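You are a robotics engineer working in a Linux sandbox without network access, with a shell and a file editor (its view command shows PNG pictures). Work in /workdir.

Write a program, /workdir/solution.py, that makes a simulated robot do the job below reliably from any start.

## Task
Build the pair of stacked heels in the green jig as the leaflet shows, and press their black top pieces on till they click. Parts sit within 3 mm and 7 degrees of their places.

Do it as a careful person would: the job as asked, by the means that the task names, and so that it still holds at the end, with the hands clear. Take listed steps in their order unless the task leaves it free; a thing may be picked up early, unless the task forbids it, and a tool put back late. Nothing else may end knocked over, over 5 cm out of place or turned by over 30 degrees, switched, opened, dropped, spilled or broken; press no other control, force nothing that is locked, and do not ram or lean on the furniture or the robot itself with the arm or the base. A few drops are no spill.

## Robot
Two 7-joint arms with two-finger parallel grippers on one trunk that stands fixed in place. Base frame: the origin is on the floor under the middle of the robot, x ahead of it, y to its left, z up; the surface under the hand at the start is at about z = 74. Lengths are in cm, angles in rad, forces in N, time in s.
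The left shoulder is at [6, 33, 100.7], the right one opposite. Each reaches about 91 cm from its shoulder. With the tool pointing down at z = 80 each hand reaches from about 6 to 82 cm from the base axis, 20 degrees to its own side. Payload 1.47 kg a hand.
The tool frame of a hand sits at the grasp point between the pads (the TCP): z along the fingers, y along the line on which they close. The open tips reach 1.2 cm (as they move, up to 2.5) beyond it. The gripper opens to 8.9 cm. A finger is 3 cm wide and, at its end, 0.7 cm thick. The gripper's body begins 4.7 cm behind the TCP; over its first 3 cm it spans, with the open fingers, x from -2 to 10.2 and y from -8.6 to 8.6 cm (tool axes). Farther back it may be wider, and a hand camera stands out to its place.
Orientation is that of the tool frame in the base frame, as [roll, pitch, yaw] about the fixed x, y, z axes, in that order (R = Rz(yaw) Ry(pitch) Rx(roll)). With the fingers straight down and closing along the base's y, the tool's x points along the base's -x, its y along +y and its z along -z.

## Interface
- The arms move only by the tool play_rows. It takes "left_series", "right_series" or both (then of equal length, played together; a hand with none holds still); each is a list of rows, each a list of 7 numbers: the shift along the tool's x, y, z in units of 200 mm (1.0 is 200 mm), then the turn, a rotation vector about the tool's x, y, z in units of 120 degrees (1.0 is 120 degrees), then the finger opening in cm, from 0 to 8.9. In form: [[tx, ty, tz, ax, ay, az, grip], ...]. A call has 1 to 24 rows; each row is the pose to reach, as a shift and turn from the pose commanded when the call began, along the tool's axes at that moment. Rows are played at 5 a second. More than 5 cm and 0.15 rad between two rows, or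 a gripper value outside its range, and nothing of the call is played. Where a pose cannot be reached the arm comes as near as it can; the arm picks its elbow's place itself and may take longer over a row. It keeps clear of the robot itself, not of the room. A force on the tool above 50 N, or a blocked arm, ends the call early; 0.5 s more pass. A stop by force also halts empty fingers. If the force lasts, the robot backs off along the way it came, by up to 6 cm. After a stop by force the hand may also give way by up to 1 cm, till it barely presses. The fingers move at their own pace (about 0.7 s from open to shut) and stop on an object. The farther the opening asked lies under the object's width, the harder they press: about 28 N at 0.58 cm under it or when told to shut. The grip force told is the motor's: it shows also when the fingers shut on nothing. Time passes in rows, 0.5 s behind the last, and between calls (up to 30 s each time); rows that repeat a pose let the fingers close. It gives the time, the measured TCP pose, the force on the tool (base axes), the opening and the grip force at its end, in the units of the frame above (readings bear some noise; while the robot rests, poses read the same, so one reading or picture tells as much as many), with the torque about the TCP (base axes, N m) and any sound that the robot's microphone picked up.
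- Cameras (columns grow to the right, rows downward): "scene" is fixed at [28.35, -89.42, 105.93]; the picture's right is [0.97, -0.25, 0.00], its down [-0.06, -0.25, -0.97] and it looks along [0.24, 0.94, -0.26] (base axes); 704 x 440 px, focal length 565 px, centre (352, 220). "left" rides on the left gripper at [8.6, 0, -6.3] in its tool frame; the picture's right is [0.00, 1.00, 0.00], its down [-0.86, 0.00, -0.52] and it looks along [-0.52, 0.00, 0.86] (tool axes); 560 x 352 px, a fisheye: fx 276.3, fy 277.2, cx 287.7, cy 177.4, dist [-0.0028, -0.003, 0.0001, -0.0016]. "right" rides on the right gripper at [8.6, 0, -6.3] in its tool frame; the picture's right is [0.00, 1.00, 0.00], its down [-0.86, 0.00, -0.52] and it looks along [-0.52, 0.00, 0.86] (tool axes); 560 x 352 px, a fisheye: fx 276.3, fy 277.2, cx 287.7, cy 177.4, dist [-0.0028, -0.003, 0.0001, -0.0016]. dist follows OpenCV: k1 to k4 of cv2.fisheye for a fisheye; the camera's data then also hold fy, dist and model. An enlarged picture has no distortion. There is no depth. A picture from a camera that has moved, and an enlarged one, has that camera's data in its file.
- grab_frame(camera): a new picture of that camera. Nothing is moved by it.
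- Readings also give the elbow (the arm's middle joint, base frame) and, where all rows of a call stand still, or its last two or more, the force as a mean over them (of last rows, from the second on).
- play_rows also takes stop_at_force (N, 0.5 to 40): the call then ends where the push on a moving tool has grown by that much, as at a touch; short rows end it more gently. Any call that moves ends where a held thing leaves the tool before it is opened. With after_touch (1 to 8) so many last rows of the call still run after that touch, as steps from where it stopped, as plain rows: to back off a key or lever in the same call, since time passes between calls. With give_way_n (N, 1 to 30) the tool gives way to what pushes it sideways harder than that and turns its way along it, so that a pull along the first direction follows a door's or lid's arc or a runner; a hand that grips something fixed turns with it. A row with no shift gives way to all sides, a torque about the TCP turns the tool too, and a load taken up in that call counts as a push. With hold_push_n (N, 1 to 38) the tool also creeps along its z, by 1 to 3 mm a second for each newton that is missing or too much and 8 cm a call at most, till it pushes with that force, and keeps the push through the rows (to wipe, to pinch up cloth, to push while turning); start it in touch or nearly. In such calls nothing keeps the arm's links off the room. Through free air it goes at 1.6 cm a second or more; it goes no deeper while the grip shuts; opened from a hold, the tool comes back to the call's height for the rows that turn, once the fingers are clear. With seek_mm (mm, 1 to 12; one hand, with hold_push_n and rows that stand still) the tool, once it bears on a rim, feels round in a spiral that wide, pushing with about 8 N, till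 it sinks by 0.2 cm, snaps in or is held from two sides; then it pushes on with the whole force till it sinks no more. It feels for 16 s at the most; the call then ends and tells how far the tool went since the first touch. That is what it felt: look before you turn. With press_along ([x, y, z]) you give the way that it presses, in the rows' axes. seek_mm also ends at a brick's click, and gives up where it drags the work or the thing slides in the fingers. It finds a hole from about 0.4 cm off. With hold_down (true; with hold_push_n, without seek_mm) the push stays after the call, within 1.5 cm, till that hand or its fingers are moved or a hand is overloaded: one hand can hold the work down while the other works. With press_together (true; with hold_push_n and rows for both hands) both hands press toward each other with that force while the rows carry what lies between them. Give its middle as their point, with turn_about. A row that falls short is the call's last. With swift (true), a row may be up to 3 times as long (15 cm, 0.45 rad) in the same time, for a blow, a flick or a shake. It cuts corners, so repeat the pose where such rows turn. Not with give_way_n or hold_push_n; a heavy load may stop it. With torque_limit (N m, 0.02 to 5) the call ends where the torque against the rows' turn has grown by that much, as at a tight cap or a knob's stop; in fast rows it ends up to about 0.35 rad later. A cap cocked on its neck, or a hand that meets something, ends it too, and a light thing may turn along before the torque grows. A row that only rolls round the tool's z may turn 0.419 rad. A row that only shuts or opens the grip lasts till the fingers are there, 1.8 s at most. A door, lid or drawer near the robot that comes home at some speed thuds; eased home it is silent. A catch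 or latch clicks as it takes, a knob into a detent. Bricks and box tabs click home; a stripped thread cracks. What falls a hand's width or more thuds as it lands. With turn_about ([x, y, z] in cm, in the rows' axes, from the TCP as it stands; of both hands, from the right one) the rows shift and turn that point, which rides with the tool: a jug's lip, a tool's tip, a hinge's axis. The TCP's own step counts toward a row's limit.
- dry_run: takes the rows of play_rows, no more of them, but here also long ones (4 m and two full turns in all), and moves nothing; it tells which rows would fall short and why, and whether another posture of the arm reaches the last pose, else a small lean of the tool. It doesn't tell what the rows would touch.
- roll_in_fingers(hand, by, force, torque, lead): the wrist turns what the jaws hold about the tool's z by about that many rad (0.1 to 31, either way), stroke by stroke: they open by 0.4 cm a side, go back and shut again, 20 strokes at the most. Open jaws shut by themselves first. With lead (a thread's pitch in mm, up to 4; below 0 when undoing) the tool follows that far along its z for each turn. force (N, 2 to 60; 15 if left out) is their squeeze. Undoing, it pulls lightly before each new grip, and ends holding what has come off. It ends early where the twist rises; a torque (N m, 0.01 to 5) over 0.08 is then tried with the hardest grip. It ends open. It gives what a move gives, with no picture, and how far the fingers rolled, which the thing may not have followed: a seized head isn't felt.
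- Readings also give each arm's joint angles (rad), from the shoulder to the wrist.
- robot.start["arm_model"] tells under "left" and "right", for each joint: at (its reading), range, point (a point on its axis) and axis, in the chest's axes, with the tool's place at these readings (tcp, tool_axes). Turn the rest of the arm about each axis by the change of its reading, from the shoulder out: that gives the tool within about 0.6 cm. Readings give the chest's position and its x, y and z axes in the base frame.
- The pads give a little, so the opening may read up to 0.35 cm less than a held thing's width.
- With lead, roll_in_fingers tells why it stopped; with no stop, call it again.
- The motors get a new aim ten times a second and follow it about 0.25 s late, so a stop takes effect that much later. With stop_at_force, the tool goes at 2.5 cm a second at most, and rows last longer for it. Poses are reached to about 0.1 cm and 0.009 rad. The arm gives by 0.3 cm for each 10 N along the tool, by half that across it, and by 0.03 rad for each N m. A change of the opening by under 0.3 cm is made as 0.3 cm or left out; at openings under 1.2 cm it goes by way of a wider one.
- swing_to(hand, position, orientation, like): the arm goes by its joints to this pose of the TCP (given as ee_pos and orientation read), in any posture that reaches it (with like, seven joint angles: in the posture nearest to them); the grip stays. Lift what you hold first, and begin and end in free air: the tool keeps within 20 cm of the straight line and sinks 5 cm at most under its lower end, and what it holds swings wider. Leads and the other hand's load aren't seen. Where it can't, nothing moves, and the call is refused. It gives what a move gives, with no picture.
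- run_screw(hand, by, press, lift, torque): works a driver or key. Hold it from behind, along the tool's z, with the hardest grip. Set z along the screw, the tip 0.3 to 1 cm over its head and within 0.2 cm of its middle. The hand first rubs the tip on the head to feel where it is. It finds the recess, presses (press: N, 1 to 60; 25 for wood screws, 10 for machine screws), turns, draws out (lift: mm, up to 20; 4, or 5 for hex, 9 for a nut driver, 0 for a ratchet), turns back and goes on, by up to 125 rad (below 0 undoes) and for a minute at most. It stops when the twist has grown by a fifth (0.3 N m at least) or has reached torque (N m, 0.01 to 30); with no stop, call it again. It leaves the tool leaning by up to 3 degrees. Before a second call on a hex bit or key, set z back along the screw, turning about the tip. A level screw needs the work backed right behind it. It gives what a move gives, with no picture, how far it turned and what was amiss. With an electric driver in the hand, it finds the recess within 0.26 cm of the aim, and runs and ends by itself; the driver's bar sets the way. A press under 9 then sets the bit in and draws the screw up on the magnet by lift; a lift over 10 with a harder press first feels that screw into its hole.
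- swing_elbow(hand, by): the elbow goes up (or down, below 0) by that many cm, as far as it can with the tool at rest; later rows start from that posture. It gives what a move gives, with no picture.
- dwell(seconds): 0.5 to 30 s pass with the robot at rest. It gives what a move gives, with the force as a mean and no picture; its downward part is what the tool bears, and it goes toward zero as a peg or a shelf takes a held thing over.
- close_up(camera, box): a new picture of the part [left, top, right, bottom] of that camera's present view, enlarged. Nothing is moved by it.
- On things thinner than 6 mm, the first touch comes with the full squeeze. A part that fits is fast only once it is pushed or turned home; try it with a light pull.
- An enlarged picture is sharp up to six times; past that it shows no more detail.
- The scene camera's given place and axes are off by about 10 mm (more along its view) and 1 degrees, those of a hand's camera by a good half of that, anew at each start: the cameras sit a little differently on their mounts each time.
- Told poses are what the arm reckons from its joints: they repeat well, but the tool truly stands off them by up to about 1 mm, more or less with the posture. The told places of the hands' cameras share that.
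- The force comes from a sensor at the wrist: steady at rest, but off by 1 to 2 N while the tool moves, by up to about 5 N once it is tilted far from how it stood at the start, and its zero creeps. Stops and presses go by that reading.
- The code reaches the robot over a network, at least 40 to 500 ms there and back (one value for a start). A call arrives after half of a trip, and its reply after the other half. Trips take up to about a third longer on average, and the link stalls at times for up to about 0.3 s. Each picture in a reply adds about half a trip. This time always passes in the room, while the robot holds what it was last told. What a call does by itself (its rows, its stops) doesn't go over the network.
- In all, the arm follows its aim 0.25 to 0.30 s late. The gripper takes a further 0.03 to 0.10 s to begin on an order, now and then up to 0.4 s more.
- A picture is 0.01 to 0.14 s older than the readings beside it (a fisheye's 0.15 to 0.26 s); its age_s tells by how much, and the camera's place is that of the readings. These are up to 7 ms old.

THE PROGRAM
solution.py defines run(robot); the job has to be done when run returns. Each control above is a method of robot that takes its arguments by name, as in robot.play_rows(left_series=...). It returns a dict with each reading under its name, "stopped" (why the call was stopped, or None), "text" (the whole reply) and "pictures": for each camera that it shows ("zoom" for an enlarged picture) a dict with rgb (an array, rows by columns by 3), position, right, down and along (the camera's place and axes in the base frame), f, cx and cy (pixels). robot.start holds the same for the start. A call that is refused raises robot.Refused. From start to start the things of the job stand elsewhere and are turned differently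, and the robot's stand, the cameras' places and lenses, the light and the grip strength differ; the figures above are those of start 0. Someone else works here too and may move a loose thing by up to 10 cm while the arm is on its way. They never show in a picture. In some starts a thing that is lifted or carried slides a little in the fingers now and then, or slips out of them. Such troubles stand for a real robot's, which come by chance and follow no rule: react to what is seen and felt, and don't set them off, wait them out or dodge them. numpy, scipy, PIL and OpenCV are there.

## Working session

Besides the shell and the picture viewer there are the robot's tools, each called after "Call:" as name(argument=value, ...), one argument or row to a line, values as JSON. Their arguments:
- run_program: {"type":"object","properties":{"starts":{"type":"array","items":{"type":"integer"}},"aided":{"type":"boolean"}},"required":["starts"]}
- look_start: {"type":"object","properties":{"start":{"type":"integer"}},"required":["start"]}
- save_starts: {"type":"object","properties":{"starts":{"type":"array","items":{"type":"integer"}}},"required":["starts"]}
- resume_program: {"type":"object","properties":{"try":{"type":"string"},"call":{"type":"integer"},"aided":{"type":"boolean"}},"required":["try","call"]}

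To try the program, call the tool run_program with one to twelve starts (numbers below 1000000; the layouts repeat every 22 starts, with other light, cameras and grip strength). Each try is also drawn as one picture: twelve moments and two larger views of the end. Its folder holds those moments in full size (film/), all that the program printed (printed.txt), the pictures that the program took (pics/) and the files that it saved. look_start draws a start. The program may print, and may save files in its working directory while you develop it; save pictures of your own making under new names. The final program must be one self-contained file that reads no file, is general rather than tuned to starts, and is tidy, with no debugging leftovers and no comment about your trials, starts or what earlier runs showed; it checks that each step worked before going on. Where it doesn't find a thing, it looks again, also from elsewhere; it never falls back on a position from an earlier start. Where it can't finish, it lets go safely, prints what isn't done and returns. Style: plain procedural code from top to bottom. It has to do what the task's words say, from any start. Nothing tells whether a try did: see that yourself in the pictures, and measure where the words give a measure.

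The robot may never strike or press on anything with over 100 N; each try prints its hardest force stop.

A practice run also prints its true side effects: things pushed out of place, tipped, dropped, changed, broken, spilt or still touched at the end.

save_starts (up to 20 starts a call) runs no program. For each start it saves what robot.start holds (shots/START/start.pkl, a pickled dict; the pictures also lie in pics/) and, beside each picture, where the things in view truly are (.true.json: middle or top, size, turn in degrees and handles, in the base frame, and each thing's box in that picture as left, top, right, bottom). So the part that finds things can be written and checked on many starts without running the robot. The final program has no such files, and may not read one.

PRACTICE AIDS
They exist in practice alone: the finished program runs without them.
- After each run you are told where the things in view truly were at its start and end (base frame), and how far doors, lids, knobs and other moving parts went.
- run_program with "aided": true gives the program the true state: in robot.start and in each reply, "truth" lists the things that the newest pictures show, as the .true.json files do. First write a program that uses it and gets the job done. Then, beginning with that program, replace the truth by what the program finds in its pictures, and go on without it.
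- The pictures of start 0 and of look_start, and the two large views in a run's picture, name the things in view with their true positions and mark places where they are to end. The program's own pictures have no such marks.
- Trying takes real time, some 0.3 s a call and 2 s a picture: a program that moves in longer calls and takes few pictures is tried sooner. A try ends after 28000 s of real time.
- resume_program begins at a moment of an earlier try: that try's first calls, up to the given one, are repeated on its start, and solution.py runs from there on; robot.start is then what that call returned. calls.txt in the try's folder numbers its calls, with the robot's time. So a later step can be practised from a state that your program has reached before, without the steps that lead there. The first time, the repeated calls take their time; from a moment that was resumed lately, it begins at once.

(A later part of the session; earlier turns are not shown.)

```bash
cd /workdir; cat dev/p5_plan.py; cat dev/p9_main.py
```

```text
# ---------------------------------------------------------------- what is where
def loose(kind):
    """The poses of the things of a kind that wait on the bench."""
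    poses = [thing['T'] for thing in world['things'] if thing['kind'] == kind]
    return poses + [T for thing in world['things'] for T in thing['dowels'] if kind == 'dowel']


def forget(kind, T):
    def elsewhere(other):
        return np.linalg.norm(middle_of(kind, other) - middle_of(kind, T)) > 1.5

    world['things'] = [thing for thing in world['things'] if thing['kind'] != kind or elsewhere(thing['T'])]
    for thing in world['things'] if kind == 'dowel' else ():
        thing['dowels'] = [dowel for dowel in thing['dowels'] if elsewhere(dowel)]


def enlist(kind, T, support):
    forget(kind, T)
    world['things'].append(dict(kind=kind, T=T, support=support, worth=support / 15, dowels=[]))


def places(kind, hand=None):
    """Where the parts of a kind belong in the finished pair; for a hand, as its own calibration has it."""
    if kind == 'dowel':
        return [seat @ pose((*hole, HEIGHT[kind] - DOWEL_SUNK)) for seat in places('seat', hand) for hole in HOLES]
    level = sum(HEIGHT[below] for below in LAYERS[:LAYERS.index(kind) + 1]) - POCKET_DEPTH
    return [(world['jigs'][hand] if hand else world['jig']) @ pose((x, 0, level)) for x in POCKETS]


def open_places(kind):
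    return [k for k in range(COUNT[kind]) if (kind, k) not in world['built']]


def lacking(kind):
    return len(loose(kind)) < len(open_places(kind))


def obstacles():
    things = [(kind, T) for kind in (*STEPS, 'holder') for T in loose(kind)] + [('jig', world['jig'])]
    return things + [(kind, places(kind)[k]) for kind, k in world['built']]


# ---------------------------------------------------------------- choosing a grasp
UNFIT = 1000.0                     # the cost of what cannot be done
DOWEL_TURNS = np.radians([s * a for a in (22, 45, 68, 90, 112, 135, 158) for s in (-1, 1)])


def layer_grasps(kind, rough):
    """Ways to pinch a layer, best from its flat face to its back."""
    sides = [(0, 0.0), (np.pi / 2, 0.6)]
    rim = np.vstack([FOOTPRINT[kind][0], [(s * 0.925 * RADIUS[kind], -BREAST) for s in (-1, 1)]])
    if rough:
        sides += [(s * np.arctan2(*np.abs(rim[-1])), 2.0) for s in (-1, 1)]
    clear = 0.2 + (POCKET_DEPTH if kind == 'seat' and not rough else 0)
    leans = (0, 10, 20, 30, 40, 50) if rough else (0, 10, 20)
    ways = []
    for (side, cost), flip, lean, spare in product(sides, (0, np.pi), leans, (1.6, 0.8)):
        across = rim @ heading(side + flip + np.pi / 2)[:2]
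        corner = (heading(side + flip + np.pi / 2) * (across.max() + across.min()) / 2
                  - heading(side + flip) * 1.5 * max(0, 1 - lean / 35) + UP * (clear - HEIGHT[kind]))
        tool = tool_pose(corner, side + flip, np.radians(lean), (-1.5, 0, tip_length(np.ptp(across))))
        ways.append(dict(grasp=tool, width=np.ptp(across), spare=spare, cost=cost + lean / 12 + 3 * (1.6 - spare)))
    return ways


def edge_grasps(kind, T):
    """Ways to pinch across its width, from above, a layer that stands on its edge at T."""
    rim, tip, ways = outline_of(kind, T @ pose(-HEIGHT[kind] / 2 * UP)), tip_length(2 * RADIUS[kind]), []
    for flip, lean, aside, spare in product((0, np.pi), (0, 20, 40), (0, -1, 1), (1.6, 0.8)):
        tool = tool_pose(middle_of(kind, T), np.arctan2(T[1, 2], T[0, 2]) + flip, np.radians(lean), (aside, 0, tip - 1))
        x, y, z = apply(inverse(tool), rim).T
        across = y[(np.abs(x) < 1.5) & (z < tip)]
        ways.append(dict(grasp=inverse(T) @ tool @ pose((0, (across.max() + across.min()) / 2, 0)),
                         width=np.ptp(across), spare=spare, cost=lean / 12 + abs(aside) + 3 * (1.6 - spare)))
    return ways


def dowel_grasps(fallen, rough):
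    """Ways to pinch a dowel. A fallen one is taken with the fingers' corners, leaning, so that it can be stood up."""
    width, length = 2 * DOWEL_RADIUS, HEIGHT['dowel']
    tip = tip_length(width)
    if not fallen:
        return [dict(grasp=tool_pose((0, 0, -0.9), 0, np.radians(lean), (0.4, 0, tip - 0.9)),
                     width=width, spare=1.2, cost=lean / 12) for lean in (0, 10, 20, 30, 40)]
    if not rough:
        return [dict(grasp=tool_pose((-DOWEL_RADIUS, 0, -1.2), 0, np.radians(lean), (-1.5, 0, tip)),
                     width=width, spare=1.2, cost=cost) for lean, cost in ((-32, 0), (-40, 1))]
    level = pose((0.05 - DOWEL_RADIUS, 0, -length / 2), (0, np.pi / 2, 0))
    ways = [dict(grasp=level @ tool_pose((along, 0, 0), 0, np.radians(lean), (-1.5, 0, tip)),
                 width=width, spare=1.0, cost=lean / 12 + abs(along + 1) / 2)
            for lean, along in ((0, -1.5), (0, 0.3), (0, -3.3), (0, 1.3), (0, -4.3), (25, 0), (45, 0), (25, 1.5), (45, 1.5))]
    return ways + [dict(grasp=level @ tool_pose((0, 0, 0), np.pi / 2, np.radians(lean), (aside, 0, tip_length(length))),
                        width=length, spare=1.0, cost=2 + abs(aside) + lean / 12)
                   for lean, aside in ((0, 0), (0, -1.3), (0, 1.3), (12, -1.5), (28, -1.5), (45, -1.5))]


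def grasps_for(kind, T, rough=False):
    """Ways to hold a thing that lies at T. The rough ones do only to move it to a better spot."""
    if on_edge(kind, T):
        return edge_grasps(kind, T) if rough else []
    return dowel_grasps(has_fallen(kind, T), rough) if kind == 'dowel' else layer_grasps(kind, rough)


def aspects(kind, T):
    """The poses that come to the same as T."""
    if has_fallen(kind, T):
        return [T, T @ pose((0, 0, -HEIGHT[kind]), (np.pi, 0, 0))]
    return [T @ pose(turn=turn * UP) for turn in DOWEL_TURNS] if kind == 'dowel' else [T]


def strain(hand, kind, poses, way, things):
    """The cost of having a thing in a grasp at the best of some poses that come to the same, and that pose."""
    middle, best = middle_of(kind, poses[0]), (UNFIT, poses[0])
    others = [(other, T) for other, T in things if other == 'jig'
              or np.linalg.norm((middle_of(other, T) - middle)[:2]) > (0.5 if kind == 'dowel' else 1.3)]
    for T in poses:
        tool = T @ way['grasp']
        if reachable(hand, tool, raised(tool, 6)):
            room = min(room_for(hand, tool, way['width'] + spare, others) for spare in (0, way['spare']))
            length, twist = stretch(hand, tool)
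            cost = 0.5 / max(min(room, 2), 0.1) + 0.15 * abs(twist) + 0.2 * max(0, length - ARM_REACH + 3)
            cost += 3 * sum(np.abs(tool - failed).max() < 0.4 for failed in world['failed'])
            if room > 0.15 and cost < best[0]:
                best = cost, T
    return best


def moves_from(kind, start, numbers):
    """The cheapest move of a thing to each of some places."""
    moves, things, puts = [dict(cost=UNFIT, kind=kind, start=start, place=k) for k in numbers], obstacles(), places(kind)
    for hand, way in product(HANDS, grasps_for(kind, start)):
        pick, turned = strain(hand, kind, aspects(kind, start), way, things)
        for move in moves:
            if way['cost'] + pick < move['cost']:
                put, goal = strain(hand, kind, aspects(kind, puts[move['place']]), way, things)
                if way['cost'] + pick + put < move['cost']:
                    move.update(way, cost=way['cost'] + pick + put, hand=hand, start=turned, goal=goal)
    return moves


def share_out(kind):
    """One move for each open place that a loose thing can be spared for, the cheapest first."""
    table = [moves_from(kind, start, open_places(kind)) for start in loose(kind)]
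    if not table or not table[0]:
        return []
    pairs = zip(*linear_sum_assignment([[move['cost'] for move in row] for row in table]))
    return sorted((table[i][j] for i, j in pairs), key=lambda move: move['cost'])


def resting(kind, T, spot):
    """A thing as it would rest on the bench at a spot, facing the way it does at T."""
    if has_fallen(kind, T):
        return lying((*spot[:2], BENCH + DOWEL_RADIUS), np.arctan2(T[1, 2], T[0, 2]))
    return flat(*spot[:2], BENCH + HEIGHT[kind], yaw_of(T))


def settled(kind, T):
    """A measured pose, made level if the thing seems to rest on the bench."""
    rest = resting(kind, T, middle_of(kind, T))
    level = tilt_of(inverse(rest) @ T) < 0.06 and abs(middle_of(kind, T)[2] - middle_of(kind, rest)[2]) < 0.35
    return rest if level else T


def let_down(move):
    """How the load is best let go on the bench, at the base's origin. One taken on edge is tipped, to fall flat."""
    kind, held = move['kind'], inverse(move['grasp'])
    if not on_edge(kind, move['start']):
        return resting(kind, move['start'], (0, 0))
    tool = max((tool_pose((0, 0, 0), 0, lean) for lean in np.arange(-0.3, 1, 0.05)), key=lambda T: abs((T @ held)[2, 2]))
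    lowest = apply(tool, np.vstack([finger_points(move['width']), outline_of(kind, held)]))[:, 2].min()
    return raised(tool @ held, BENCH + 0.1 - lowest)


def free_spots(move, rest=None):
    """Poses on the bare bench at which a hand can set down what it takes in a move, the handiest first.

    rest is how the thing would stand at the base's origin, if not as it did before."""
    hand, kind, things = move['hand'], move['kind'], obstacles()
    rest = let_down(move) if rest is None else rest
    spots = np.array([(x, y, BENCH) for x in np.arange(34, 64, 3) for y in np.arange(-42, 43, 3)], float)
    free = np.min([beside(other, T, spots) if tilt_of(T) < 0.4 else np.linalg.norm(spots - middle_of(other, T), axis=1) - 3
                   for other, T in things], axis=0)
    handy = np.hypot(spots[:, 0] - 46, spots[:, 1]) + 10 * np.maximum(0, 7 - free)
    for k, turn in product([k for k in np.argsort(handy) if free[k] > 5][:60], (0, 0.7, -0.7, 1.57, -1.57)):
        goal = flat(*spots[k, :2], 0, bearing(hand, spots[k]) + turn - azimuth_of(rest @ move['grasp'])) @ rest
        if strain(hand, kind, [goal], move, things)[0] < UNFIT and stretch(hand, goal @ move['grasp'])[0] > 30:
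            yield goal


def move_nearer(kind, start, will_do):
    """A move that lays a thing on a free spot where its pose will do; None if there is none."""
    things = obstacles()
    picks = [(*strain(hand, kind, aspects(kind, start), way, things), hand, way)
             for hand in HANDS for way in grasps_for(kind, start, rough=True)]
    for cost, turned, hand, way in sorted(picks, key=lambda pick: pick[0] + pick[3]['cost'])[:3]:
        move = dict(way, cost=cost, kind=kind, hand=hand, start=turned, place=None)
        for goal in islice(free_spots(move), 25) if cost < UNFIT else ():
            if on_edge(kind, start) or will_do(goal):
                return dict(move, goal=goal)
    return None


def turning_moves(kind, start):
    """Two moves that turn a layer over: stand it on its flat face, take it from behind, lay it down. Or none."""
    width, things = 2 * RADIUS[kind], obstacles()
    way = dict(grasp=tool_pose((0, -0.2, 0.1 - HEIGHT[kind]), -np.pi / 2, np.radians(55), (-1.5, 0, tip_length(width))),
               width=width, spare=1.2, cost=0, kind=kind, place=None)
    for hand in HANDS:
        first = dict(way, hand=hand, start=start)
        if strain(hand, kind, [start], way, things)[0] >= UNFIT:
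            continue
        for standing, other in product(islice(free_spots(first, pose((0, 0, BENCH + BREAST), (np.pi / 2, 0, 0))), 40), HANDS):
            second = dict(way, hand=other, start=standing @ pose((0, 0, -HEIGHT[kind]), (0, np.pi, 0)))
            if strain(other, kind, [second['start']], way, things)[0] < UNFIT:
                for goal in free_spots(second, flat(0, 0, BENCH + HEIGHT[kind], 0)):
                    return [dict(first, goal=standing), dict(second, goal=goal)]
    return []


# ---------------------------------------------------------------- looking for a lost part
def could_be_there(kind, T):
    """Whether a part at T would be clear of the bench and of the things that are known."""
    middle = middle_of(kind, T)
    return corners(kind, T)[:, 2].min() > BENCH - 0.6 and all(
        np.linalg.norm(middle_of(other, at) - middle) > 0.6 if other == 'dowel' else outside(other, at, middle[None])[0] > 0.05
        for other, at in obstacles())


def identify(kind, above, views, spot):
    """The best pose for a stray part at a spot, and its support."""
    known, best = obstacles(), (None, 0.0)
    for view in views:
        view['blocks'] += [block_of(other, T, -0.1) for other, T in known if apart(T, pose(spot)) < 20]
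    for T, support in stray_dowels(views, spot, known) if kind == 'dowel' else stray_layers(above, views, kind, spot):
        if support > best[1] and could_be_there(kind, T):
            best = T, support
        if best[1] > 0.68:
            break
    return best


def examine(hand, kind, above, spot):
    """Look at a spot from two sides, and list a stray part that shows there."""
    middle, views = along_sight(above, spot, BENCH + 3.5), []
    for turn in (-0.9, 0.9):
        look_at(hand, middle, turn, 0, 22)
        views.append(close_view(hand, middle + list(product((-5, 5), (-5, 5), (-3.5, 3.5)))))
    T, support = identify(kind, above, views, spot)
    if support > 0.57:
        enlist(kind, settled(kind, T), support)


def hunt(hand, kind, spot, distance):
    """Look down at a spot, and examine whatever may be a stray part there. Gives the picture."""
    above = view_down(hand, spot, distance)
    found = find_things(above)
    remember(above, [thing for thing in found if thing['kind'] != kind])
    for thing in world['things']:
        if thing['kind'] == 'holder' and kind == 'dowel' and apart(thing['T'], pose(spot)) < 15:
            thing['dowels'] = dowels_in(close_view(hand, corners('holder', thing['T'], 1.0)), thing['T'])
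    for stray in stray_spots(above, kind, obstacles())[:3]:
        if lacking(kind):
            examine(hand, kind, above, stray)
    if lacking(kind):
        remember(above, found)
    return above


def look_for(kind):
    """Find the parts that are lacking: round where the hand last worked, in their places, on the whole bench."""
    hand, last = world['busy'], np.r_[world['last spot'][:2], BENCH]
    above = hunt(hand, kind, last, 30)
    for k in open_places(kind) if kind == world['step'] else ():
        place = places(kind)[k]
        there = [T for T in loose(kind) if np.linalg.norm(middle_of(kind, T) - middle_of(kind, place)) < 0.5]
        if there or lacking(kind) and apart(place, pose(last)) < 10:
            look_at(hand, middle_of(kind, place), 0, 0, 18)
            if sits(hand, kind, k):
                forget(kind, place)
                world['built'].append((kind, k))
    pale = [T for other, T in obstacles() if kind == 'dowel' and other in ('holder', 'seat', 'tan')]
    for T in sorted(pale, key=lambda T: apart(T, pose(last))):
        if lacking(kind) and apart(T, pose(last)) < 15:
            examine(hand, kind, above, T[:3, 3] - UP)
    for shift, side in product((0, 6), sorted(HANDS, key=lambda side: side != hand)):
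        for spot in sorted(survey_spots(side, shift), key=lambda spot: np.linalg.norm(spot - last)):
            if lacking(kind):
                take_turn(side)
                hunt(side, kind, spot, 36)
    if lacking(kind):
        raise Trouble('a %s cannot be found' % NAME[kind])


# ---------------------------------------------------------------- the job
def advance(kind):
    """Do the next thing that the parts of a kind need; tells whether there was any.

    Before their step has come, that is only to bring nearer those that no hand can take straight to the jig."""
    if world['load']:
        set_aside(world['load'])
    if lacking(kind):
        look_for(kind)
    for k in range(COUNT['top']):
        if ('top', k) in world['built'] and k not in world['pressed']:
            press(k)
    moves = [move for move in share_out(kind) if kind == world['step'] or move['cost'] >= UNFIT]
    if not moves:
        return False
    move = moves[0]
    if move['cost'] >= UNFIT:
        move = move_nearer(kind, move['start'], lambda goal: moves_from(kind, goal, [moves[0]['place']])[0]['cost'] < UNFIT)
    if move is None:
        raise Trouble('a %s cannot be reached' % NAME[kind])
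    take(move)
    if move['place'] is None:
        lay_down(move, move['goal'])
    elif world['load']:
        put(move)
    return True


def persist(kind, tries):
    """Go on with the parts of a kind till they need nothing more or too much has gone wrong. Gives the last trouble."""
    for _ in range(tries + 3 * COUNT[kind]):
        try:
            if not advance(kind):
                return None
        except Trouble as trouble:
            print('Trouble: %s.' % trouble)
            tries -= 1
            if tries == 0:
                return trouble
    return Trouble('the %s step does not come to an end' % NAME[kind])


def build():
    survey()
    for kind in LAYERS:
        persist(kind, 2)
    for kind in STEPS:
        world['step'] = kind
        trouble = persist(kind, 12)
        if trouble:
            raise trouble


def finish():
    """Put down what is still held and move both hands clear."""
    try:
        if world['load']:
            set_aside(world['load'])
        if world['busy']:
            park(world['busy'])
    except Trouble as trouble:
        print('While clearing the hands: %s.' % trouble)


def run(robot):
    start = robot.start
    chest, axes = np.array(start['chest position']), np.array(start['chest axes'])
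    world.update(robot=robot, reading=start, leaflet=None, busy='right', step=None, load=None, click=False,
                 things=[], built=[], pressed=[], failed=[], lens={},
                 grip=dict.fromkeys(HANDS, OPEN), mount={hand: np.eye(4) for hand in HANDS},
                 shoulder={hand: chest + np.array(start['arm_model'][hand]['point'][0]) @ axes for hand in HANDS})
    world['aim'] = {hand: tool_now(hand) for hand in HANDS}
    world['last spot'] = np.array([55.0, 0.0, BENCH])
    try:
        build()
    except Trouble as trouble:
        print('Giving up: %s.' % trouble)
    finish()
    undone = ['%d %s' % (len(open_places(kind)), NAME[kind]) for kind in STEPS if open_places(kind)]
    if len(world['pressed']) == COUNT['top']:
        print('Both heels are built and their top pieces have clicked on.')
    else:
        print('Not placed: %s. Top pieces not pressed on: %d.' % (', '.join(undone) or 'nothing', COUNT['top'] - len(world['pressed'])))
```

```bash
cd /workdir; cat dev/p6_handle.py; cat dev/dbg.py dev/f_drop.py dev/f_all.py dev/f_edge.py dev/build.sh
```

```text
# ---------------------------------------------------------------- taking and laying down
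def find_again(hand, kind, T):
    """Measure a loose thing from just above it; gives its pose and the picture. If it is gone, the list learns of it."""
    holders = [thing['T'] for thing in world['things']
               if kind == 'dowel' and any(np.linalg.norm((dowel - T)[:3, 3]) < 0.5 for dowel in thing['dowels'])]
    listed, known = ('holder', holders[0]) if holders else (kind, T)
    wide = wide_view(hand)
    found = find_things(wide)
    guess, spread = known, (0.3, 0.3, 0.2, 0.03, 0.03, 0.1)
    if listed == 'dowel':
        spread = (0.1, 0.4, 0.4, 0.1, 0.02, 0.01) if has_fallen(kind, T) else (0.3, 0.3, 0.1, 0.02, 0.02, 0.01)
    elif settled(listed, known) is not known:
        near = [thing['T'] for thing in found if thing['kind'] == listed and apart(thing['T'], known) < 3]
        guess, spread = min(near or [known], key=lambda one: apart(one, known)), LYING
    view = close_view(hand, np.vstack([corners(listed, guess, 0.5), corners(kind, T, 0.5)]))
    seen, support = fit([view], listed, guess, spread, 0.4)
    thing = thing_at(view, listed, settled(listed, seen), support)
    forget(listed, known)
    there = support > 0.5
    if there:
        world['things'].append(thing)
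    remember(wide, found)
    if holders:
        poses = [flat(*dowel[:3, 3], yaw_of(T)) for dowel in thing['dowels']]
    else:
        poses = [thing['T']]
    for now in poses if there else ():
        if apart(now, T) < 1 and np.linalg.norm(turn_of(inverse(T) @ now)) < 0.3:
            return now, view
    raise Trouble('a %s is not where it was' % NAME[kind])


def take(move):
    """Pinch a loose thing and make it the hand's load; but one for the jig that lies wrong side up is turned over."""
    hand, kind = move['hand'], move['kind']
    take_turn(hand)
    world['grip'][hand], world['last spot'] = move['width'] + move['spare'], middle_of(kind, move['start'])
    travel(hand, vantage(hand, move['start'] @ move['grasp'], corners(kind, move['start']), (0, 4, -4)))
    T, view = find_again(hand, kind, move['start'])
    if move['place'] is not None and upturned(view, kind, T):
        return turn_over(kind, T)
    if strain(hand, kind, [T], move, obstacles())[0] >= UNFIT:
        raise Trouble('something now lies in the way to a %s' % NAME[kind])
    tool = T @ move['grasp']
    through(hand, [(lifted(hand, tool), 1.5), (raised(tool, 1.2), 0.5), (tool, 0.2)], stop_at_force=5)
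    if short_of(hand, tool) < 0.3:
        set_grip(hand, move['width'] - 0.8)
    if abs(gap_now(hand) - move['width']) > 0.45:
        world['failed'].append(tool)
        let_go(move)
        raise Trouble('the fingers did not get hold of a %s' % NAME[kind])
    forget(kind, T)
    world['load'], world['click'] = move, False


def turn_over(kind, T):
    moves = turning_moves(kind, T)
    if not moves:
        nearer = move_nearer(kind, T, lambda goal: turning_moves(kind, goal))
        if nearer is None:
            raise Trouble('a %s lies wrong side up and cannot be turned over' % NAME[kind])
        moves = [nearer] + turning_moves(kind, nearer['goal'])
    for move in moves:
        take(move)
        lay_down(move, move['goal'])


def lay_down(move, T):
    """Set the load down on the bench at a free spot. One that was on edge has to be looked for anew."""
    hand, tool = move['hand'], T @ move['grasp']
    travel(hand, lifted(hand, tool))
    through(hand, [(raised(tool, 1.5), 0.5), (raised(tool, -0.5), 0.15)], stop_at_force=4)
    let_go(move)
    if not on_edge(move['kind'], move['start']):
        enlist(move['kind'], T, 0.6)


def set_aside(move):
    """Get rid of the load on a free spot; failing that, right where the hand is."""
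    spot = next(free_spots(move), None)
    if spot is not None:
        return lay_down(move, spot)
    lower(move['hand'], BENCH, 4, 0.3)
    let_go(move)


def lower(hand, level, force, pace):
    """Sink straight down to a height unless something pushes back. Gives how far above it the tool stays."""
    aim = world['aim'][hand]
    through(hand, [(raised(aim, level - aim[2, 3]), pace)], stop_at_force=force)
    return tool_now(hand)[2, 3] - level


# ---------------------------------------------------------------- measuring the load and its place
def load_in(view, move):
    """The grasp as a picture shows it, and its support. The load may have slid and turned between the pads."""
    kind, tool, held, axes = move['kind'], view['tool'], inverse(move['grasp']), np.abs(move['grasp'][:3, :3])
    T, support = fit([view], kind, tool @ held, np.r_[axes @ (0.2, 0.1, 0.06), axes @ (0.01, 0.015, 0.02)])
    if support < 0.7:
        pivot = pose((0, 0, tip_length(move['width']) - 0.6))
        guesses = [tool @ pose((x, 0, z)) @ pivot @ pose(turn=(0, turn, 0)) @ inverse(pivot) @ held for x, z, turn
                   in product(np.arange(-1.2, 1.3, 0.3), np.arange(-0.3, 1.3, 0.3), np.arange(-0.4, 0.41, 0.08))]
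        slid = search([view], kind, guesses, np.r_[axes @ (0.5, 0.1, 0.5), axes @ (0.03, 0.1, 0.05)], 0.3, keep=8)
        if slid[1] > max(0.5, support + (0.08 if kind == 'dowel' else 0.04)):
            T, support = slid
    return inverse(T) @ tool, support


def measure_load(view, move):
    """Bring the grasp up to date. A load that shows badly is held up before the green of the jig."""
    hand, kind = move['hand'], move['kind']
    grasp, support = load_in(view, move)
    shift = world['jig'][:3, 3] - along_sight(view, middle_of(kind, view['tool'] @ inverse(grasp)), world['jig'][2, 3])
    if support < (0.72 if kind == 'dowel' else 0.6) and np.linalg.norm(shift) < 20:
        travel(hand, drawn_in(hand, lifted(hand, pose(shift) @ view['tool'])))
        again = load_in(close_view(hand, corners(kind, tool_now(hand) @ inverse(move['grasp']), 1.5)), move)
        grasp, support = max((grasp, support), again, key=lambda one: one[1])
    if support > 0.5:
        move['grasp'] = grasp


def measure_place(view, move):
    """The poses at which the load enters its place and at which it is to end.

    A lift or top piece enters over the tips of the loose dowels, but has to end square over the seat."""
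    kind, hand, k = move['kind'], move['hand'], move['place']
    goal, heel = places(kind, hand)[k], k // 2 if kind == 'dowel' else k
    pins = {j: places('dowel', hand)[j] for j in (2 * heel, 2 * heel + 1) if ('dowel', j) in world['built']}
    load = [block_of(kind, view['tool'] @ inverse(move['grasp']))]
    if kind == 'seat':
        below, guess = 'pocket', raised(goal, POCKET_DEPTH - HEIGHT['seat'])
    else:
        below = 'seat' if kind == 'dowel' else LAYERS[LAYERS.index(kind) - 1]
        guess = places(below, hand)[heel]
    found, support = fit([view], below, guess, (0.3, 0.3, 0.04, 0.003, 0.003, 0.04), 0.4,
                         load + [block_of('dowel', T, 0.1) for T in pins.values()])
    if support < 0.5:
        found = guess
    if kind == 'dowel':
        return [flat(*apply(found, (*HOLES[k % 2], 0))[:2], goal[2, 3], yaw_of(move['goal']))] * 2
    mouth = end = flat(*found[:2, 3], goal[2, 3], yaw_of(found))
    if below in ('pocket', 'seat'):
        goal = end
    tips = [fit([view], 'tip', flat(*apply(found, (*hole, 0))[:2], pin[2, 3], 0), (0.08, 0.08, 0.04, 0.01, 0.01, 0.01),
                0.2, load + [block_of(below, found, 0)]) for hole, pin in zip(HOLES, pins.values())]
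    if tips and min(support for _, support in tips) > 0.55:
        first, second = (T[:2, 3] for T, _ in tips)
        turn = wrap(np.arctan2(*(second - first)[::-1]) - yaw_of(found))
        mouth = flat(*(first + second) / 2, goal[2, 3], yaw_of(found) + turn / 2) @ pose((0, -HOLES[0][1], 0))
    off = inverse(goal) @ end
    return mouth, goal @ flat(*off[:3, 3] / 3, yaw_of(off) / 3)


def line_up(move):
    """Hold the load beside its place, where the camera sees both, and measure them."""
    hand, kind, k = move['hand'], move['kind'], move['place']
    seat = places('seat')[k // 2 if kind == 'dowel' else k]
    wanted = np.vstack([outline_of('seat', seat), corners(kind, move['goal'])])
    travel(hand, vantage(hand, move['goal'] @ move['grasp'], wanted, (5, 7, 3, 0, -3)))
    view = close_view(hand, np.vstack([corners(kind, tool_now(hand) @ inverse(move['grasp']), 1.0),
                                       corners('seat', seat, 0.3), wanted]))
    measure_load(view, move)
    return measure_place(view, move)


# ---------------------------------------------------------------- placing
NUDGES = [(0, 0), (0, 0), (0.16, 0), (-0.16, 0), (0, 0.13), (0, -0.13), (0.34, 0), (-0.34, 0)]


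def entry(kind):
    """How far above its place a part first meets what it goes into."""
    if kind in ('seat', 'dowel'):
        return POCKET_DEPTH if kind == 'seat' else DOWEL_SUNK
    return places('dowel')[0][2, 3] - places(kind)[0][2, 3] + HEIGHT[kind]


def feel_in(move, mouth, end):
    """Lower the load into its place, stopping at a touch. Tells whether it went in."""
    hand, kind = move['hand'], move['kind']
    mouth, end = raised(mouth @ move['grasp'], entry(kind)), end @ move['grasp']
    through(hand, [(lifted(hand, mouth), 0.5), (raised(mouth, 0.45), 0.5)], stop_at_force=5)
    if short_of(hand, raised(mouth, 0.45)) > 0.3:
        return False
    for force in (3.5,) if kind in ('seat', 'top') else (3.5, 6):
        if lower(hand, mouth[2, 3] - 0.45, force, 0.1) < (0.32 if kind == 'top' else 0.2):
            break
    else:
        return False
    if kind not in ('seat', 'dowel'):
        through(hand, [(raised(end, tool_now(hand)[2, 3] + 0.05 - end[2, 3]), 0.1)])
    beyond = 0.5 if kind == 'dowel' else 0.15
    for force in (4, 7, 9):
        left = lower(hand, end[2, 3] - beyond, force, 0.2) - beyond
        if left < (0.35 if kind == 'top' else 0.2):
            break
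    return kind != 'dowel' or left < 0.5


def sits(hand, kind, k):
    """Whether the camera sees a part in its place."""
    goal = places(kind, hand)[k]
    if kind == 'dowel':
        spread, blocks = (0.1, 0.1, 0.1, 0.02, 0.02, 0.01), [block_of('seat', places('seat', hand)[k // 2], 0)]
    else:
        spread = (0.15, 0.15, 0.05, 0.005, 0.005, 0.04)
        blocks = [block_of('dowel', T) for T in places('dowel', hand) if kind not in ('seat', 'top')]
    T, support = fit([close_view(hand, corners(kind, goal, 1.0))], kind, goal, spread, 0.4, blocks)
    off = inverse(goal) @ T
    return support > 0.58 and np.linalg.norm(off[:3, 3]) < 0.4 and np.linalg.norm(turn_of(off)) < 0.09


def put(move):
    """Bring the load into its place in the jig, let go of it and look whether it sits."""
    hand, kind, k = move['hand'], move['kind'], move['place']
    for nudge in NUDGES:
        mouth, end = line_up(move)
        shift = pose(flat(0, 0, 0, azimuth_of(end @ move['grasp']))[:3, :2] @ nudge)
        if feel_in(move, shift @ mouth, shift @ end):
            break
        rise(hand)
        take_turn(hand)
    else:
        world['failed'].append(move['goal'] @ move['grasp'])
        raise Trouble('a %s does not go into its place' % NAME[kind])
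    let_go(move)
    if kind != 'top' and not sits(hand, kind, k):
        raise Trouble('a %s does not sit in its place' % NAME[kind])
    world['built'].append((kind, k))


def press(k):
    """Press a top piece on with the shut fingertips, harder and harder till it clicks."""
    place, things = places('top')[k], obstacles()
    ways = [dict(grasp=tool_pose((0, HOLES[0][1], 0), turn, np.radians(lean), (-1.5 * (lean > 0), 0, tip_length(0))),
                 width=0.0, spare=0.0, cost=lean + abs(np.sin(turn)))
            for turn in np.arange(4) * np.pi / 2 for lean in (0, 12, 24)]
    cost, hand, way = min(((way['cost'] + strain(hand, 'top', [place], way, things)[0] + (hand != world['busy']), hand, way)
                           for hand in HANDS for way in ways), key=lambda one: one[0])
    if cost >= UNFIT:
        raise Trouble('no hand reaches a top piece to press it')
    tool = places('top', hand)[k] @ way['grasp']
    push = dict(give_way_n=2, press_along=[float(v) for v in -tool[2, :3]])
    take_turn(hand)
    world['grip'][hand] = 0.0
    travel(hand, lifted(hand, tool))
    through(hand, [(raised(tool, 1.2), 0.5), (raised(tool, -0.5), 0.1)], stop_at_force=5)
    for force in (12, 22, 30, 38, 45):
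        if world['click'] or not -0.4 < tool_now(hand)[2, 3] - tool[2, 3] < (0.8 if force == 12 else 0.45):
            break
        if force <= 38:
            play(hand, [world['aim'][hand]] * 14, hold_push_n=force, **push)
        else:
            through(hand, [(raised(world['aim'][hand], -0.55), 0.05)], give_way_n=2)
    for force in (34, 28, 22, 17, 12, 8, 5, 2):
        if force < world['reading'][hand + '_contact_force'][2]:
            play(hand, [world['aim'][hand]] * 10, hold_push_n=force, **push)
    rise(hand)
    if not world['click']:
        world['built'].remove(('top', k))
        enlist('top', raised(place, 0.1), 0.6)
        raise Trouble('a top piece did not click')
    world['pressed'].append(k)




# ======================= development wrapper =======================
import pickle as _pk, time as _tm, traceback as _tb, builtins as _bi
import warnings; warnings.filterwarnings('ignore', 'Gimbal')
np.set_printoptions(precision=2, suppress=True, linewidth=200)
_T0 = _tm.time(); _N = [0]; _VIEWS = []; _TRUTH = {}; _SAID = []
def log(*a):
    with open('log.txt', 'a') as f: _bi.print('[%d %.0f]' % (_N[0], world.get('reading', {}).get('time', 0)), *a, file=f)
def print(*a): log('PRINT', *a); _SAID.append('[%d] ' % _N[0] + ' '.join(map(str, a)))
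def ps(T):
    return 'None' if T is None else '(%.2f %.2f %.2f | %.1f %.1f %.1f)' % (*T[:3, 3], *np.degrees(Rotation.from_matrix(T[:3, :3]).as_euler('xyz')))
_KNOWN = ('time', 'left', 'right', 'chest', 'truth')
class _Spy:
    def __init__(s, r): s.r = r; s.start = r.start; s.Refused = r.Refused
    def __getattr__(s, name):
        def call(**kw):
            _N[0] += 1
            try: r = getattr(s.r, name)(**kw)
            except s.Refused as e: log('REFUSED', name, e); raise
            if name not in ('grab_frame', 'close_up'):
                h = 'left' if 'left_series' in kw or kw.get('hand') == 'left' else 'right'
                odd = [l.replace('the force on the tool changed by as much as was asked', 'touch')[:(30 if 'as was asked' in l else 160)] for l in r['text'].split('\n') if l and (not l.startswith(_KNOWN) or ' hand ' in l)]
                log('  .', name[:5], h[0], len(kw.get(h + '_series', [])), ' '.join('%s=%s' % (k[:4], v) for k, v in kw.items() if isinstance(v, (int, float))), r.get(h + '_ee_pos'), 'F', r.get(h + '_contact_force'), 'gap', r.get(h + '_finger_gap'), 'J', ' '.join('%.1f' % j for j in r.get(h + '_joint angles', [])), odd or '')
            if r.get('truth'): _TRUTH['last'] = r['truth']
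            return r
        return call
def _t(t): return '%s%s y%s t%s' % (t['name'][5:9], t['centre'], t['yaw'], t['tilt'])
def truth_near(T, d=3):
    return ' '.join(_t(t) for t in sorted(_TRUTH.get('last', []), key=lambda t: t['centre'][2]) if np.hypot(*(np.array(t['centre'][:2]) - T[:2, 3])) < d)
_mv = make_view
def make_view(picture, hand):
    v = _mv(picture, hand); v['n'] = _N[0]; v['fits'] = []; v['gap'] = gap_now(hand); v['mount'] = world['mount'].get(hand); v['truth'] = _TRUTH.get('last')
    _VIEWS.append({k: (list(x) if k == 'blocks' else x) for k, x in v.items() if k not in ('image', 'rgb')} | {'jpg': cv2.imencode('.jpg', v['rgb'], [cv2.IMWRITE_JPEG_QUALITY, 93, cv2.IMWRITE_JPEG_SAMPLING_FACTOR, cv2.IMWRITE_JPEG_SAMPLING_FACTOR_444])[1]}); return v
_fit = fit; _search = search; _depth = [0]; _LAST = []
def fit(views, kind, guess, spread, span=0.3, blocks=()):
    T, s = _fit(views, kind, guess, spread, span, blocks)
    if not _depth[0]:
        _LAST.append((kind, T, s))
        for view in views: view['fits'].append((kind, T, s, blocks, guess, eye_of(view)))
    return T, s
def search(views, kind, guesses, spread, step, keep=3):
    _depth[0] += 1
    T, s = _search(views, kind, guesses, spread, step, keep)
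    _depth[0] -= 1
    _LAST.append((kind, T, s))
    for view in views: view['fits'].append((kind, T, s, (), guesses[len(guesses) // 2], eye_of(view)))
    return T, s
def _wrap(name, before=None, after=None):
    f = globals()[name]
    def g(*a, **k):
        n = len(_LAST); state = before(*a, **k) if before else None; r = 'EXC'
        try: r = f(*a, **k); return r
        finally:
            if after: after(r, _LAST[n:], state, *a, **k)
    globals()[name] = g
def _sup(fits): return ' '.join('%s %.2f' % (f[0], f[2]) for f in fits)
_wrap('survey', after=lambda r, F, s: [log('mount', h, ps(world['mount'][h]), 'jig', ps(world.get('jigs', {}).get(h)), [t['kind'][:2] for t in world['things']]) for h in HANDS])
_wrap('take', before=lambda m: log('=====', m['kind'], m['hand'], m['place'], '%.1f' % m['cost'], ps(m['start']), ps(m['goal']), ps(m['grasp'])))
_wrap('find_again', after=lambda r, F, s, h, kind, T: log('again', _sup(F[-1:]), ps(F[-1][1]) if F else '', truth_near(T, 2.5)))
_wrap('measure_load', before=lambda v, m: m['grasp'], after=lambda r, F, g, v, m: log('load', ps(g @ inverse(m['grasp'])), _sup(F), ps(v['tool'] @ inverse(m['grasp'])), truth_near(v['tool'] @ inverse(m['grasp']), 1.0)))
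_wrap('measure_place', after=lambda r, F, s, v, m: log('place', _sup(F), *([ps(x) for x in r] if r != 'EXC' else []), 'cal', places(m['kind'], m['hand'])[m['place']][:2, 3]))
_wrap('feel_in', after=lambda r, F, s, m, mouth, end: log('feel', m['kind'], r, (tool_now(m['hand']) - end @ m['grasp'])[:3, 3]))
_wrap('sits', after=lambda r, F, s, h, kind, k: log('sits', r, _sup(F), ps(F[-1][1]) if F else '', truth_near(places(kind)[k], 1.0)))
_wrap('press', before=lambda k: log('===== press', k))
_wrap('look_for', before=lambda kind: log('===== look for', kind, world['last spot']))
_wrap('stray_spots', after=lambda r, F, s, v, kind, known: log('spots', [p[:2].round(1).tolist() for p in r] if r != 'EXC' else r, 'TRUTH', ' '.join(_t(t) for t in _TRUTH.get('last', []) if np.hypot(*(np.array(t['centre'][:2]) - world['last spot'][:2])) < 14 and t['name'][5:9] != ' hol')))
def _stray(r, F, s, hand, kind, above, spot):
    _EXAMS.append(dict(jig=world['jig'], kind=kind, above=above['n'], views=[v['n'] for v in _VIEWS[-2:]], spot=spot, known=s[0], truth=_TRUTH.get('last')))
    F = sorted(F, key=lambda f: -f[2]); new = loose(kind)[s[1]:] if kind != 'dowel' else [t['T'] for t in world['things'][-1:] if len(loose(kind)) > s[1]]
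    log('examine', spot[:2], ' '.join('%.2f' % f[2] for f in F[:5]), *((ps(new[0]), middle_of(kind, new[0]), truth_near(pose(middle_of(kind, new[0])), 1.5)) if new else ('none',)))
_EXAMS = []
_wrap('examine', before=lambda hand, kind, above, spot: (obstacles(), len(loose(kind))), after=_stray)
_wrap('upturned', after=lambda r, F, s, v, kind, T: F and log('upturned', kind, r, _sup(F)))
#FAULTS
_run = run
def run(robot):
    try:
        _run(_Spy(robot))
    except BaseException:
        log(_tb.format_exc()); _bi.print(_tb.format_exc()[-400:])
    log('real time', _tm.time() - _T0)
    _bi.print('\n'.join([x for x in _SAID if 'INJECTED' not in x][-7:]), '| injected', sum('INJECTED' in x for x in _SAID))
    _pk.dump(dict(views=_VIEWS, exams=_EXAMS,
                  world={k: x for k, x in world.items() if k not in ('robot', 'lens', 'reading')}), open('views.pkl', 'wb'))
# practice: let parts fall at random moments of the carry
_rng = np.random.default_rng(); _play = play; _persist = persist
def play(hand, tools, **options):
    load = load_of(hand)
    if load and 'fuse' not in load:
        load['fuse'] = int(_rng.integers(8, 58)) if _BUDGET.get(load['kind'], 0) > 0 and _rng.random() < _CHANCE and load['place'] is not None else 10 ** 6
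    if load and load['fuse'] < len(tools):
        _play(hand, tools[:load['fuse'] + 1], **options); _BUDGET[load['kind']] -= 1
        let_go(load); raise Trouble('INJECTED drop')
    if load: load['fuse'] -= len(tools)
    return _play(hand, tools, **options)
def persist(kind, tries):
    if world['step'] and not any(_BUDGET.get(k) is not None for k in STEPS[STEPS.index(kind):]): return Trouble('end of test')
    return _persist(kind, tries + (_BUDGET.get(kind, 0) if world['step'] else 0))
_BUDGET = dict(seat=0, dowel=0, brown=2, tan=2, red=4, top=4); _CHANCE = 0.9
# practice: let parts fall at random moments of the carry
_rng = np.random.default_rng(); _play = play; _persist = persist
def play(hand, tools, **options):
    load = load_of(hand)
    if load and 'fuse' not in load:
        load['fuse'] = int(_rng.integers(18, 42)) if _BUDGET.get(load['kind'], 0) > 0 and _rng.random() < _CHANCE and load['place'] is not None else 10 ** 6
    if load and load['fuse'] < len(tools):
        _play(hand, tools[:load['fuse'] + 1], **options); _BUDGET[load['kind']] -= 1
        let_go(load); raise Trouble('INJECTED drop')
    if load: load['fuse'] -= len(tools)
    return _play(hand, tools, **options)
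def persist(kind, tries):
    if world['step'] and not any(_BUDGET.get(k) is not None for k in STEPS[STEPS.index(kind):]): return Trouble('end of test')
    return _persist(kind, tries + (_BUDGET.get(kind, 0) if world['step'] else 0))
# practice: stand some layers on edge first, and lose track of them
_persist0 = persist
def persist(kind, tries):
    if world['step'] == kind and kind in ('seat', 'brown', 'top'):
        for T in sorted(loose(kind), key=lambda T: T[0, 3]):
            moves = turning_moves(kind, T)
            if moves:
                try: take(moves[0]); lay_down(moves[0], moves[0]['goal']); forget(kind, moves[0]['goal']); log('PRINT edge', kind)
                except Trouble as t: log('INJECT failed', t)
                break
    return _persist0(kind, tries)
# practice: stand some layers on edge first, and lose track of them
_persist0 = persist
def persist(kind, tries):
    if world['step'] == kind and kind in ('seat', 'brown', 'top'):
        for T in sorted(loose(kind), key=lambda T: T[0, 3]):
            moves = turning_moves(kind, T)
            if moves:
                try: take(moves[0]); lay_down(moves[0], moves[0]['goal']); forget(kind, moves[0]['goal']); log('PRINT edge', kind)
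                except Trouble as t: log('INJECT failed', t)
                break
    return _persist0(kind, tries)
#!/bin/bash
# build.sh [faults file]: the development build
cd /workdir/dev; cat p[1-9]_*.py > ../solution.py; sed "/^#FAULTS/r ${1:-/dev/null}" dbg.py >> ../solution.py; python3 -m py_compile ../solution.py && rm -rf ../__pycache__
```

```bash
cd /workdir; dev/build.sh /workdir/dev/f_all.py; tail -40 solution.py | head -34; free -m; df -h /workdir | tail -1
```

```text
_EXAMS = []
_wrap('examine', before=lambda hand, kind, above, spot: (obstacles(), len(loose(kind))), after=_stray)
_wrap('upturned', after=lambda r, F, s, v, kind, T: F and log('upturned', kind, r, _sup(F)))
#FAULTS
_BUDGET = dict(seat=0, dowel=0, brown=2, tan=2, red=4, top=4); _CHANCE = 0.9
# practice: let parts fall at random moments of the carry
_rng = np.random.default_rng(); _play = play; _persist = persist
def play(hand, tools, **options):
    load = load_of(hand)
    if load and 'fuse' not in load:
        load['fuse'] = int(_rng.integers(18, 42)) if _BUDGET.get(load['kind'], 0) > 0 and _rng.random() < _CHANCE and load['place'] is not None else 10 ** 6
    if load and load['fuse'] < len(tools):
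        _play(hand, tools[:load['fuse'] + 1], **options); _BUDGET[load['kind']] -= 1
        let_go(load); raise Trouble('INJECTED drop')
    if load: load['fuse'] -= len(tools)
    return _play(hand, tools, **options)
def persist(kind, tries):
    if world['step'] and not any(_BUDGET.get(k) is not None for k in STEPS[STEPS.index(kind):]): return Trouble('end of test')
    return _persist(kind, tries + (_BUDGET.get(kind, 0) if world['step'] else 0))
# practice: stand some layers on edge first, and lose track of them
_persist0 = persist
def persist(kind, tries):
    if world['step'] == kind and kind in ('seat', 'brown', 'top'):
        for T in sorted(loose(kind), key=lambda T: T[0, 3]):
            moves = turning_moves(kind, T)
            if moves:
                try: take(moves[0]); lay_down(moves[0], moves[0]['goal']); forget(kind, moves[0]['goal']); log('PRINT edge', kind)
                except Trouble as t: log('INJECT failed', t)
                break
    return _persist0(kind, tries)
_run = run
def run(robot):
    try:
        _run(_Spy(robot))
               total        used        free      shared  buff/cache   available
Mem:            3984         356        3511          13         336        3628
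Swap:              0           0           0
/dev/vda        252G  2.0G   80G   3% /
```

Call:
run_program(
  starts=[45,46,49,51],
  aided=true,
)

```text
start 45: the program ran to its end; ended at 2299 s after 728 calls; force stops 0; side effects: none; picture: runs/019_start45/film.png
truly, at the start (base frame, cm): heel seat middle [74.3, -17.4, 74.7], turned 113.0 degrees; heel dowel middle [74.1, 10.6, 76.9], turned -61.0 degrees; heel dowel middle [76.6, 6.3, 76.9], turned -61.0 degrees; heel lift middle [48.1, -2.0, 74.5], turned -159.0 degrees; heel lift middle [55.8, 7.1, 74.5], turned -11.0 degrees; heel lift middle [79.3, -6.2, 74.5], turned 102.0 degrees; heel seat middle [53.3, -40.6, 74.7], turned -71.0 degrees; heel dowel middle [65.8, -32.7, 76.9], turned -67.0 degrees; heel dowel middle [67.8, -37.4, 76.9], turned -67.0 degrees; heel lift middle [79.2, -27.4, 74.5], turned 86.0 degrees; heel lift middle [48.4, -29.5, 74.5], turned 151.0 degrees; heel lift middle [75.9, -52.3, 74.5], turned 171.0 degrees; top piece middle [40.4, 7.3, 74.5], turned -74.0 degrees; top piece middle [77.6, -40.9, 74.5], turned -80.0 degrees; dowel holder middle [66.8, -35.1, 75.0], turned -67.0 degrees; dowel holder middle [75.3, 8.5, 75.0], turned -61.0 degrees
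truly, at the end (base frame, cm): heel seat middle [61.2, -9.1, 75.7], turned -90.0 degrees; heel lift middle [61.1, -21.1, 77.0], turned -90.0 degrees; heel lift middle [61.0, -9.2, 78.0], turned -90.0 degrees; heel lift middle [61.0, -9.1, 79.0], turned -90.0 degrees; heel seat middle [61.1, -21.1, 75.7], turned -90.0 degrees; heel dowel middle [60.7, -22.2, 77.7], turned -56.0 degrees; heel dowel middle [60.7, -20.0, 77.7], turned -146.0 degrees; heel lift middle [61.1, -9.2, 77.0], turned -90.0 degrees; heel lift middle [61.0, -21.1, 78.0], turned -90.0 degrees; heel lift middle [60.9, -21.1, 79.0], turned -90.0 degrees; top piece middle [60.8, -9.1, 80.1], turned -91.0 degrees; top piece middle [60.8, -21.1, 80.1], turned -89.0 degrees; dowel holder middle [66.8, -35.0, 75.0], turned -67.0 degrees
[728] Both heels are built and their top pieces have clicked on. | injected 12

start 46: the program ran to its end; ended at 1752 s after 511 calls; force stops 0; side effects: none; picture: runs/019_start46/film.png
truly, at the start (base frame, cm): heel seat middle [47.2, -12.5, 74.7], turned -111.0 degrees; heel dowel middle [79.6, 12.2, 76.9], turned -70.0 degrees; heel dowel middle [81.2, 7.5, 76.9], turned -70.0 degrees; heel lift middle [65.9, 17.9, 74.5], turned 113.0 degrees; heel lift middle [55.1, 20.0, 74.5], turned -70.0 degrees; heel lift middle [54.3, -3.7, 74.5], turned 38.0 degrees; heel seat middle [64.2, -30.8, 74.7], turned -5.0 degrees; heel dowel middle [73.8, -33.3, 76.9], turned -98.0 degrees; heel dowel middle [73.1, -38.3, 76.9], turned -98.0 degrees; heel lift middle [50.8, -57.6, 74.5], turned 85.0 degrees; heel lift middle [76.9, -24.5, 74.5], turned 126.0 degrees; heel lift middle [50.3, -35.3, 74.5], turned -72.0 degrees; top piece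 middle [67.1, 32.7, 74.5], turned -72.0 degrees; top piece middle [89.5, -35.4, 74.5], turned 118.0 degrees
truly, at the end (base frame, cm): heel seat middle [66.3, -4.0, 75.7], turned -90.0 degrees; heel dowel middle [65.9, -14.9, 77.7], turned -97.0 degrees; heel dowel middle [65.9, -17.1, 77.7], turned -20.0 degrees; heel lift middle [66.3, -4.0, 77.0], turned -90.0 degrees; heel lift middle [66.2, -3.9, 78.0], turned -88.0 degrees; heel lift middle [67.6, -10.5, 76.0], turned -104.0 degrees; heel seat middle [66.3, -15.9, 75.7], turned -91.0 degrees; heel dowel middle [65.9, -2.9, 77.7], turned -160.0 degrees; heel dowel middle [66.0, -5.1, 77.7], turned -70.0 degrees; heel lift middle [66.3, -16.0, 77.0], turned 90.0 degrees; heel lift middle [66.2, -16.0, 78.0], turned -90.0 degrees; heel lift middle [65.7, -9.5, 77.0], turned -46.0 degrees; top piece middle [67.1, 32.7, 74.5], turned -72.0 degrees; top piece middle [46.1, 3.2, 74.5], turned 132.0 degrees; dowel holder middle [73.4, -35.8, 75.0], turned -98.0 degrees
[510] Trouble: a red lift cannot be reached.
[510] Trouble: a red lift cannot be reached.
[510] Trouble: a red lift cannot be reached.
[510] Trouble: a red lift cannot be reached.
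[510] Trouble: a red lift cannot be reached.
[510] Giving up: a red lift cannot be reached.
[511] Not placed: 2 red lift, 2 top piece. Top pieces not pressed on: 2. | injected 6

start 49: the program ran to its end; ended at 1448 s after 511 calls; force stops 0; side effects: none; picture: runs/019_start49/film.png
truly, at the start (base frame, cm): heel seat middle [72.9, 9.8, 74.7], turned -34.0 degrees; heel dowel middle [72.0, 29.1, 76.9], turned -71.0 degrees; heel dowel middle [73.7, 24.4, 76.9], turned -71.0 degrees; heel lift middle [62.5, 36.2, 74.5], turned 144.0 degrees; heel lift middle [49.2, 37.3, 74.5], turned 68.0 degrees; heel lift middle [46.1, 4.5, 74.5], turned 39.0 degrees; heel seat middle [54.4, -31.4, 74.7], turned 58.0 degrees; heel dowel middle [70.4, -11.4, 76.9], turned -90.0 degrees; heel dowel middle [70.4, -16.4, 76.9], turned -90.0 degrees; heel lift middle [80.9, -27.3, 74.5], turned -96.0 degrees; heel lift middle [49.3, -16.7, 74.5], turned -151.0 degrees; heel lift middle [62.5, -17.7, 74.5], turned 39.0 degrees; top piece middle [47.3, 19.7, 74.5], turned -139.0 degrees; top piece middle [44.6, -31.4, 74.5], turned 70.0 degrees; dowel holder middle [72.8, 26.8, 75.0], turned -71.0 degrees; dowel holder middle [70.4, -13.9, 75.0], turned -90.0 degrees
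truly, at the end (base frame, cm): heel seat middle [61.1, -6.1, 75.7], turned -90.0 degrees; heel dowel middle [60.7, 4.8, 77.7], turned -96.0 degrees; heel dowel middle [60.7, 7.0, 77.7], turned -169.0 degrees; heel lift middle [61.1, 5.9, 77.0], turned -87.0 degrees; heel lift middle [61.0, -6.1, 78.0], turned -91.0 degrees; heel lift middle [60.9, 5.9, 79.0], turned -89.0 degrees; heel seat middle [61.2, 5.9, 75.7], turned -90.0 degrees; heel lift middle [61.1, -6.1, 77.0], turned -91.0 degrees; heel lift middle [61.0, 5.9, 78.0], turned -87.0 degrees; heel lift middle [60.9, -6.1, 79.0], turned 88.0 degrees; top piece middle [60.8, -6.1, 80.1], turned -92.0 degrees; top piece middle [60.8, 5.9, 80.1], turned -89.0 degrees; dowel holder middle [72.8, 26.9, 75.0], turned -71.0 degrees; dowel holder middle [70.4, -13.8, 75.0], turned -90.0 degrees
[446] Trouble: a top piece is not where it was.
[511] Both heels are built and their top pieces have clicked on. | injected 9

start 51: the program ran to its end; ended at 1296 s after 507 calls; force stops 0; side effects: none; picture: runs/019_start51/film.png
truly, at the start (base frame, cm): heel seat middle [73.7, -0.9, 74.7], turned -97.0 degrees; heel dowel middle [63.8, 12.3, 76.9], turned -80.0 degrees; heel dowel middle [64.7, 7.4, 76.9], turned -80.0 degrees; heel lift middle [53.9, 25.0, 74.5], turned 17.0 degrees; heel lift middle [45.3, 12.0, 74.5], turned 25.0 degrees; heel lift middle [47.9, -12.7, 74.5], turned 163.0 degrees; heel seat middle [59.8, -32.0, 74.7], turned 140.0 degrees; heel dowel middle [77.1, -22.2, 76.9], turned -93.0 degrees; heel dowel middle [76.8, -27.2, 76.9], turned -93.0 degrees; heel lift middle [53.5, -43.5, 74.5], turned -49.0 degrees; heel lift middle [44.4, -21.4, 74.5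], turned 141.0 degrees; heel lift middle [74.4, -14.0, 74.5], turned 136.0 degrees; top piece middle [63.9, 33.0, 74.5], turned -165.0 degrees; top piece middle [60.7, -53.8, 74.5], turned -160.0 degrees; dowel holder middle [64.2, 9.8, 75.0], turned -80.0 degrees
truly, at the end (base frame, cm): heel seat middle [61.1, -3.9, 75.7], turned -90.0 degrees; heel dowel middle [60.7, -17.2, 77.7], turned -78.0 degrees; heel lift middle [61.0, -3.9, 77.0], turned -90.0 degrees; heel lift middle [61.0, -16.1, 78.0], turned 91.0 degrees; heel lift middle [60.9, -16.2, 79.0], turned -88.0 degrees; heel seat middle [61.1, -16.1, 75.7], turned -90.0 degrees; heel dowel middle [60.7, -15.0, 77.7], turned 79.0 degrees; heel lift middle [61.1, -16.1, 77.0], turned -91.0 degrees; heel lift middle [61.0, -3.9, 78.0], turned -91.0 degrees; heel lift middle [60.9, -3.9, 79.0], turned -90.0 degrees; top piece middle [60.8, -16.1, 80.1], turned -89.0 degrees; top piece middle [60.8, -3.9, 80.1], turned -90.0 degrees; dowel holder middle [77.0, -24.9, 75.0], turned -93.0 degrees
[78] Trouble: a seat slipped out of the fingers.
[126] Trouble: the fingers did not get hold of a seat.
[130] Trouble: a seat is not where it was.
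[168] Trouble: a dowel slipped out of the fingers.
[186] Trouble: a dowel slipped out of the fingers.
[363] Trouble: a red lift slipped out of the fingers.
[507] Both heels are built and their top pieces have clicked on. | injected 8
```

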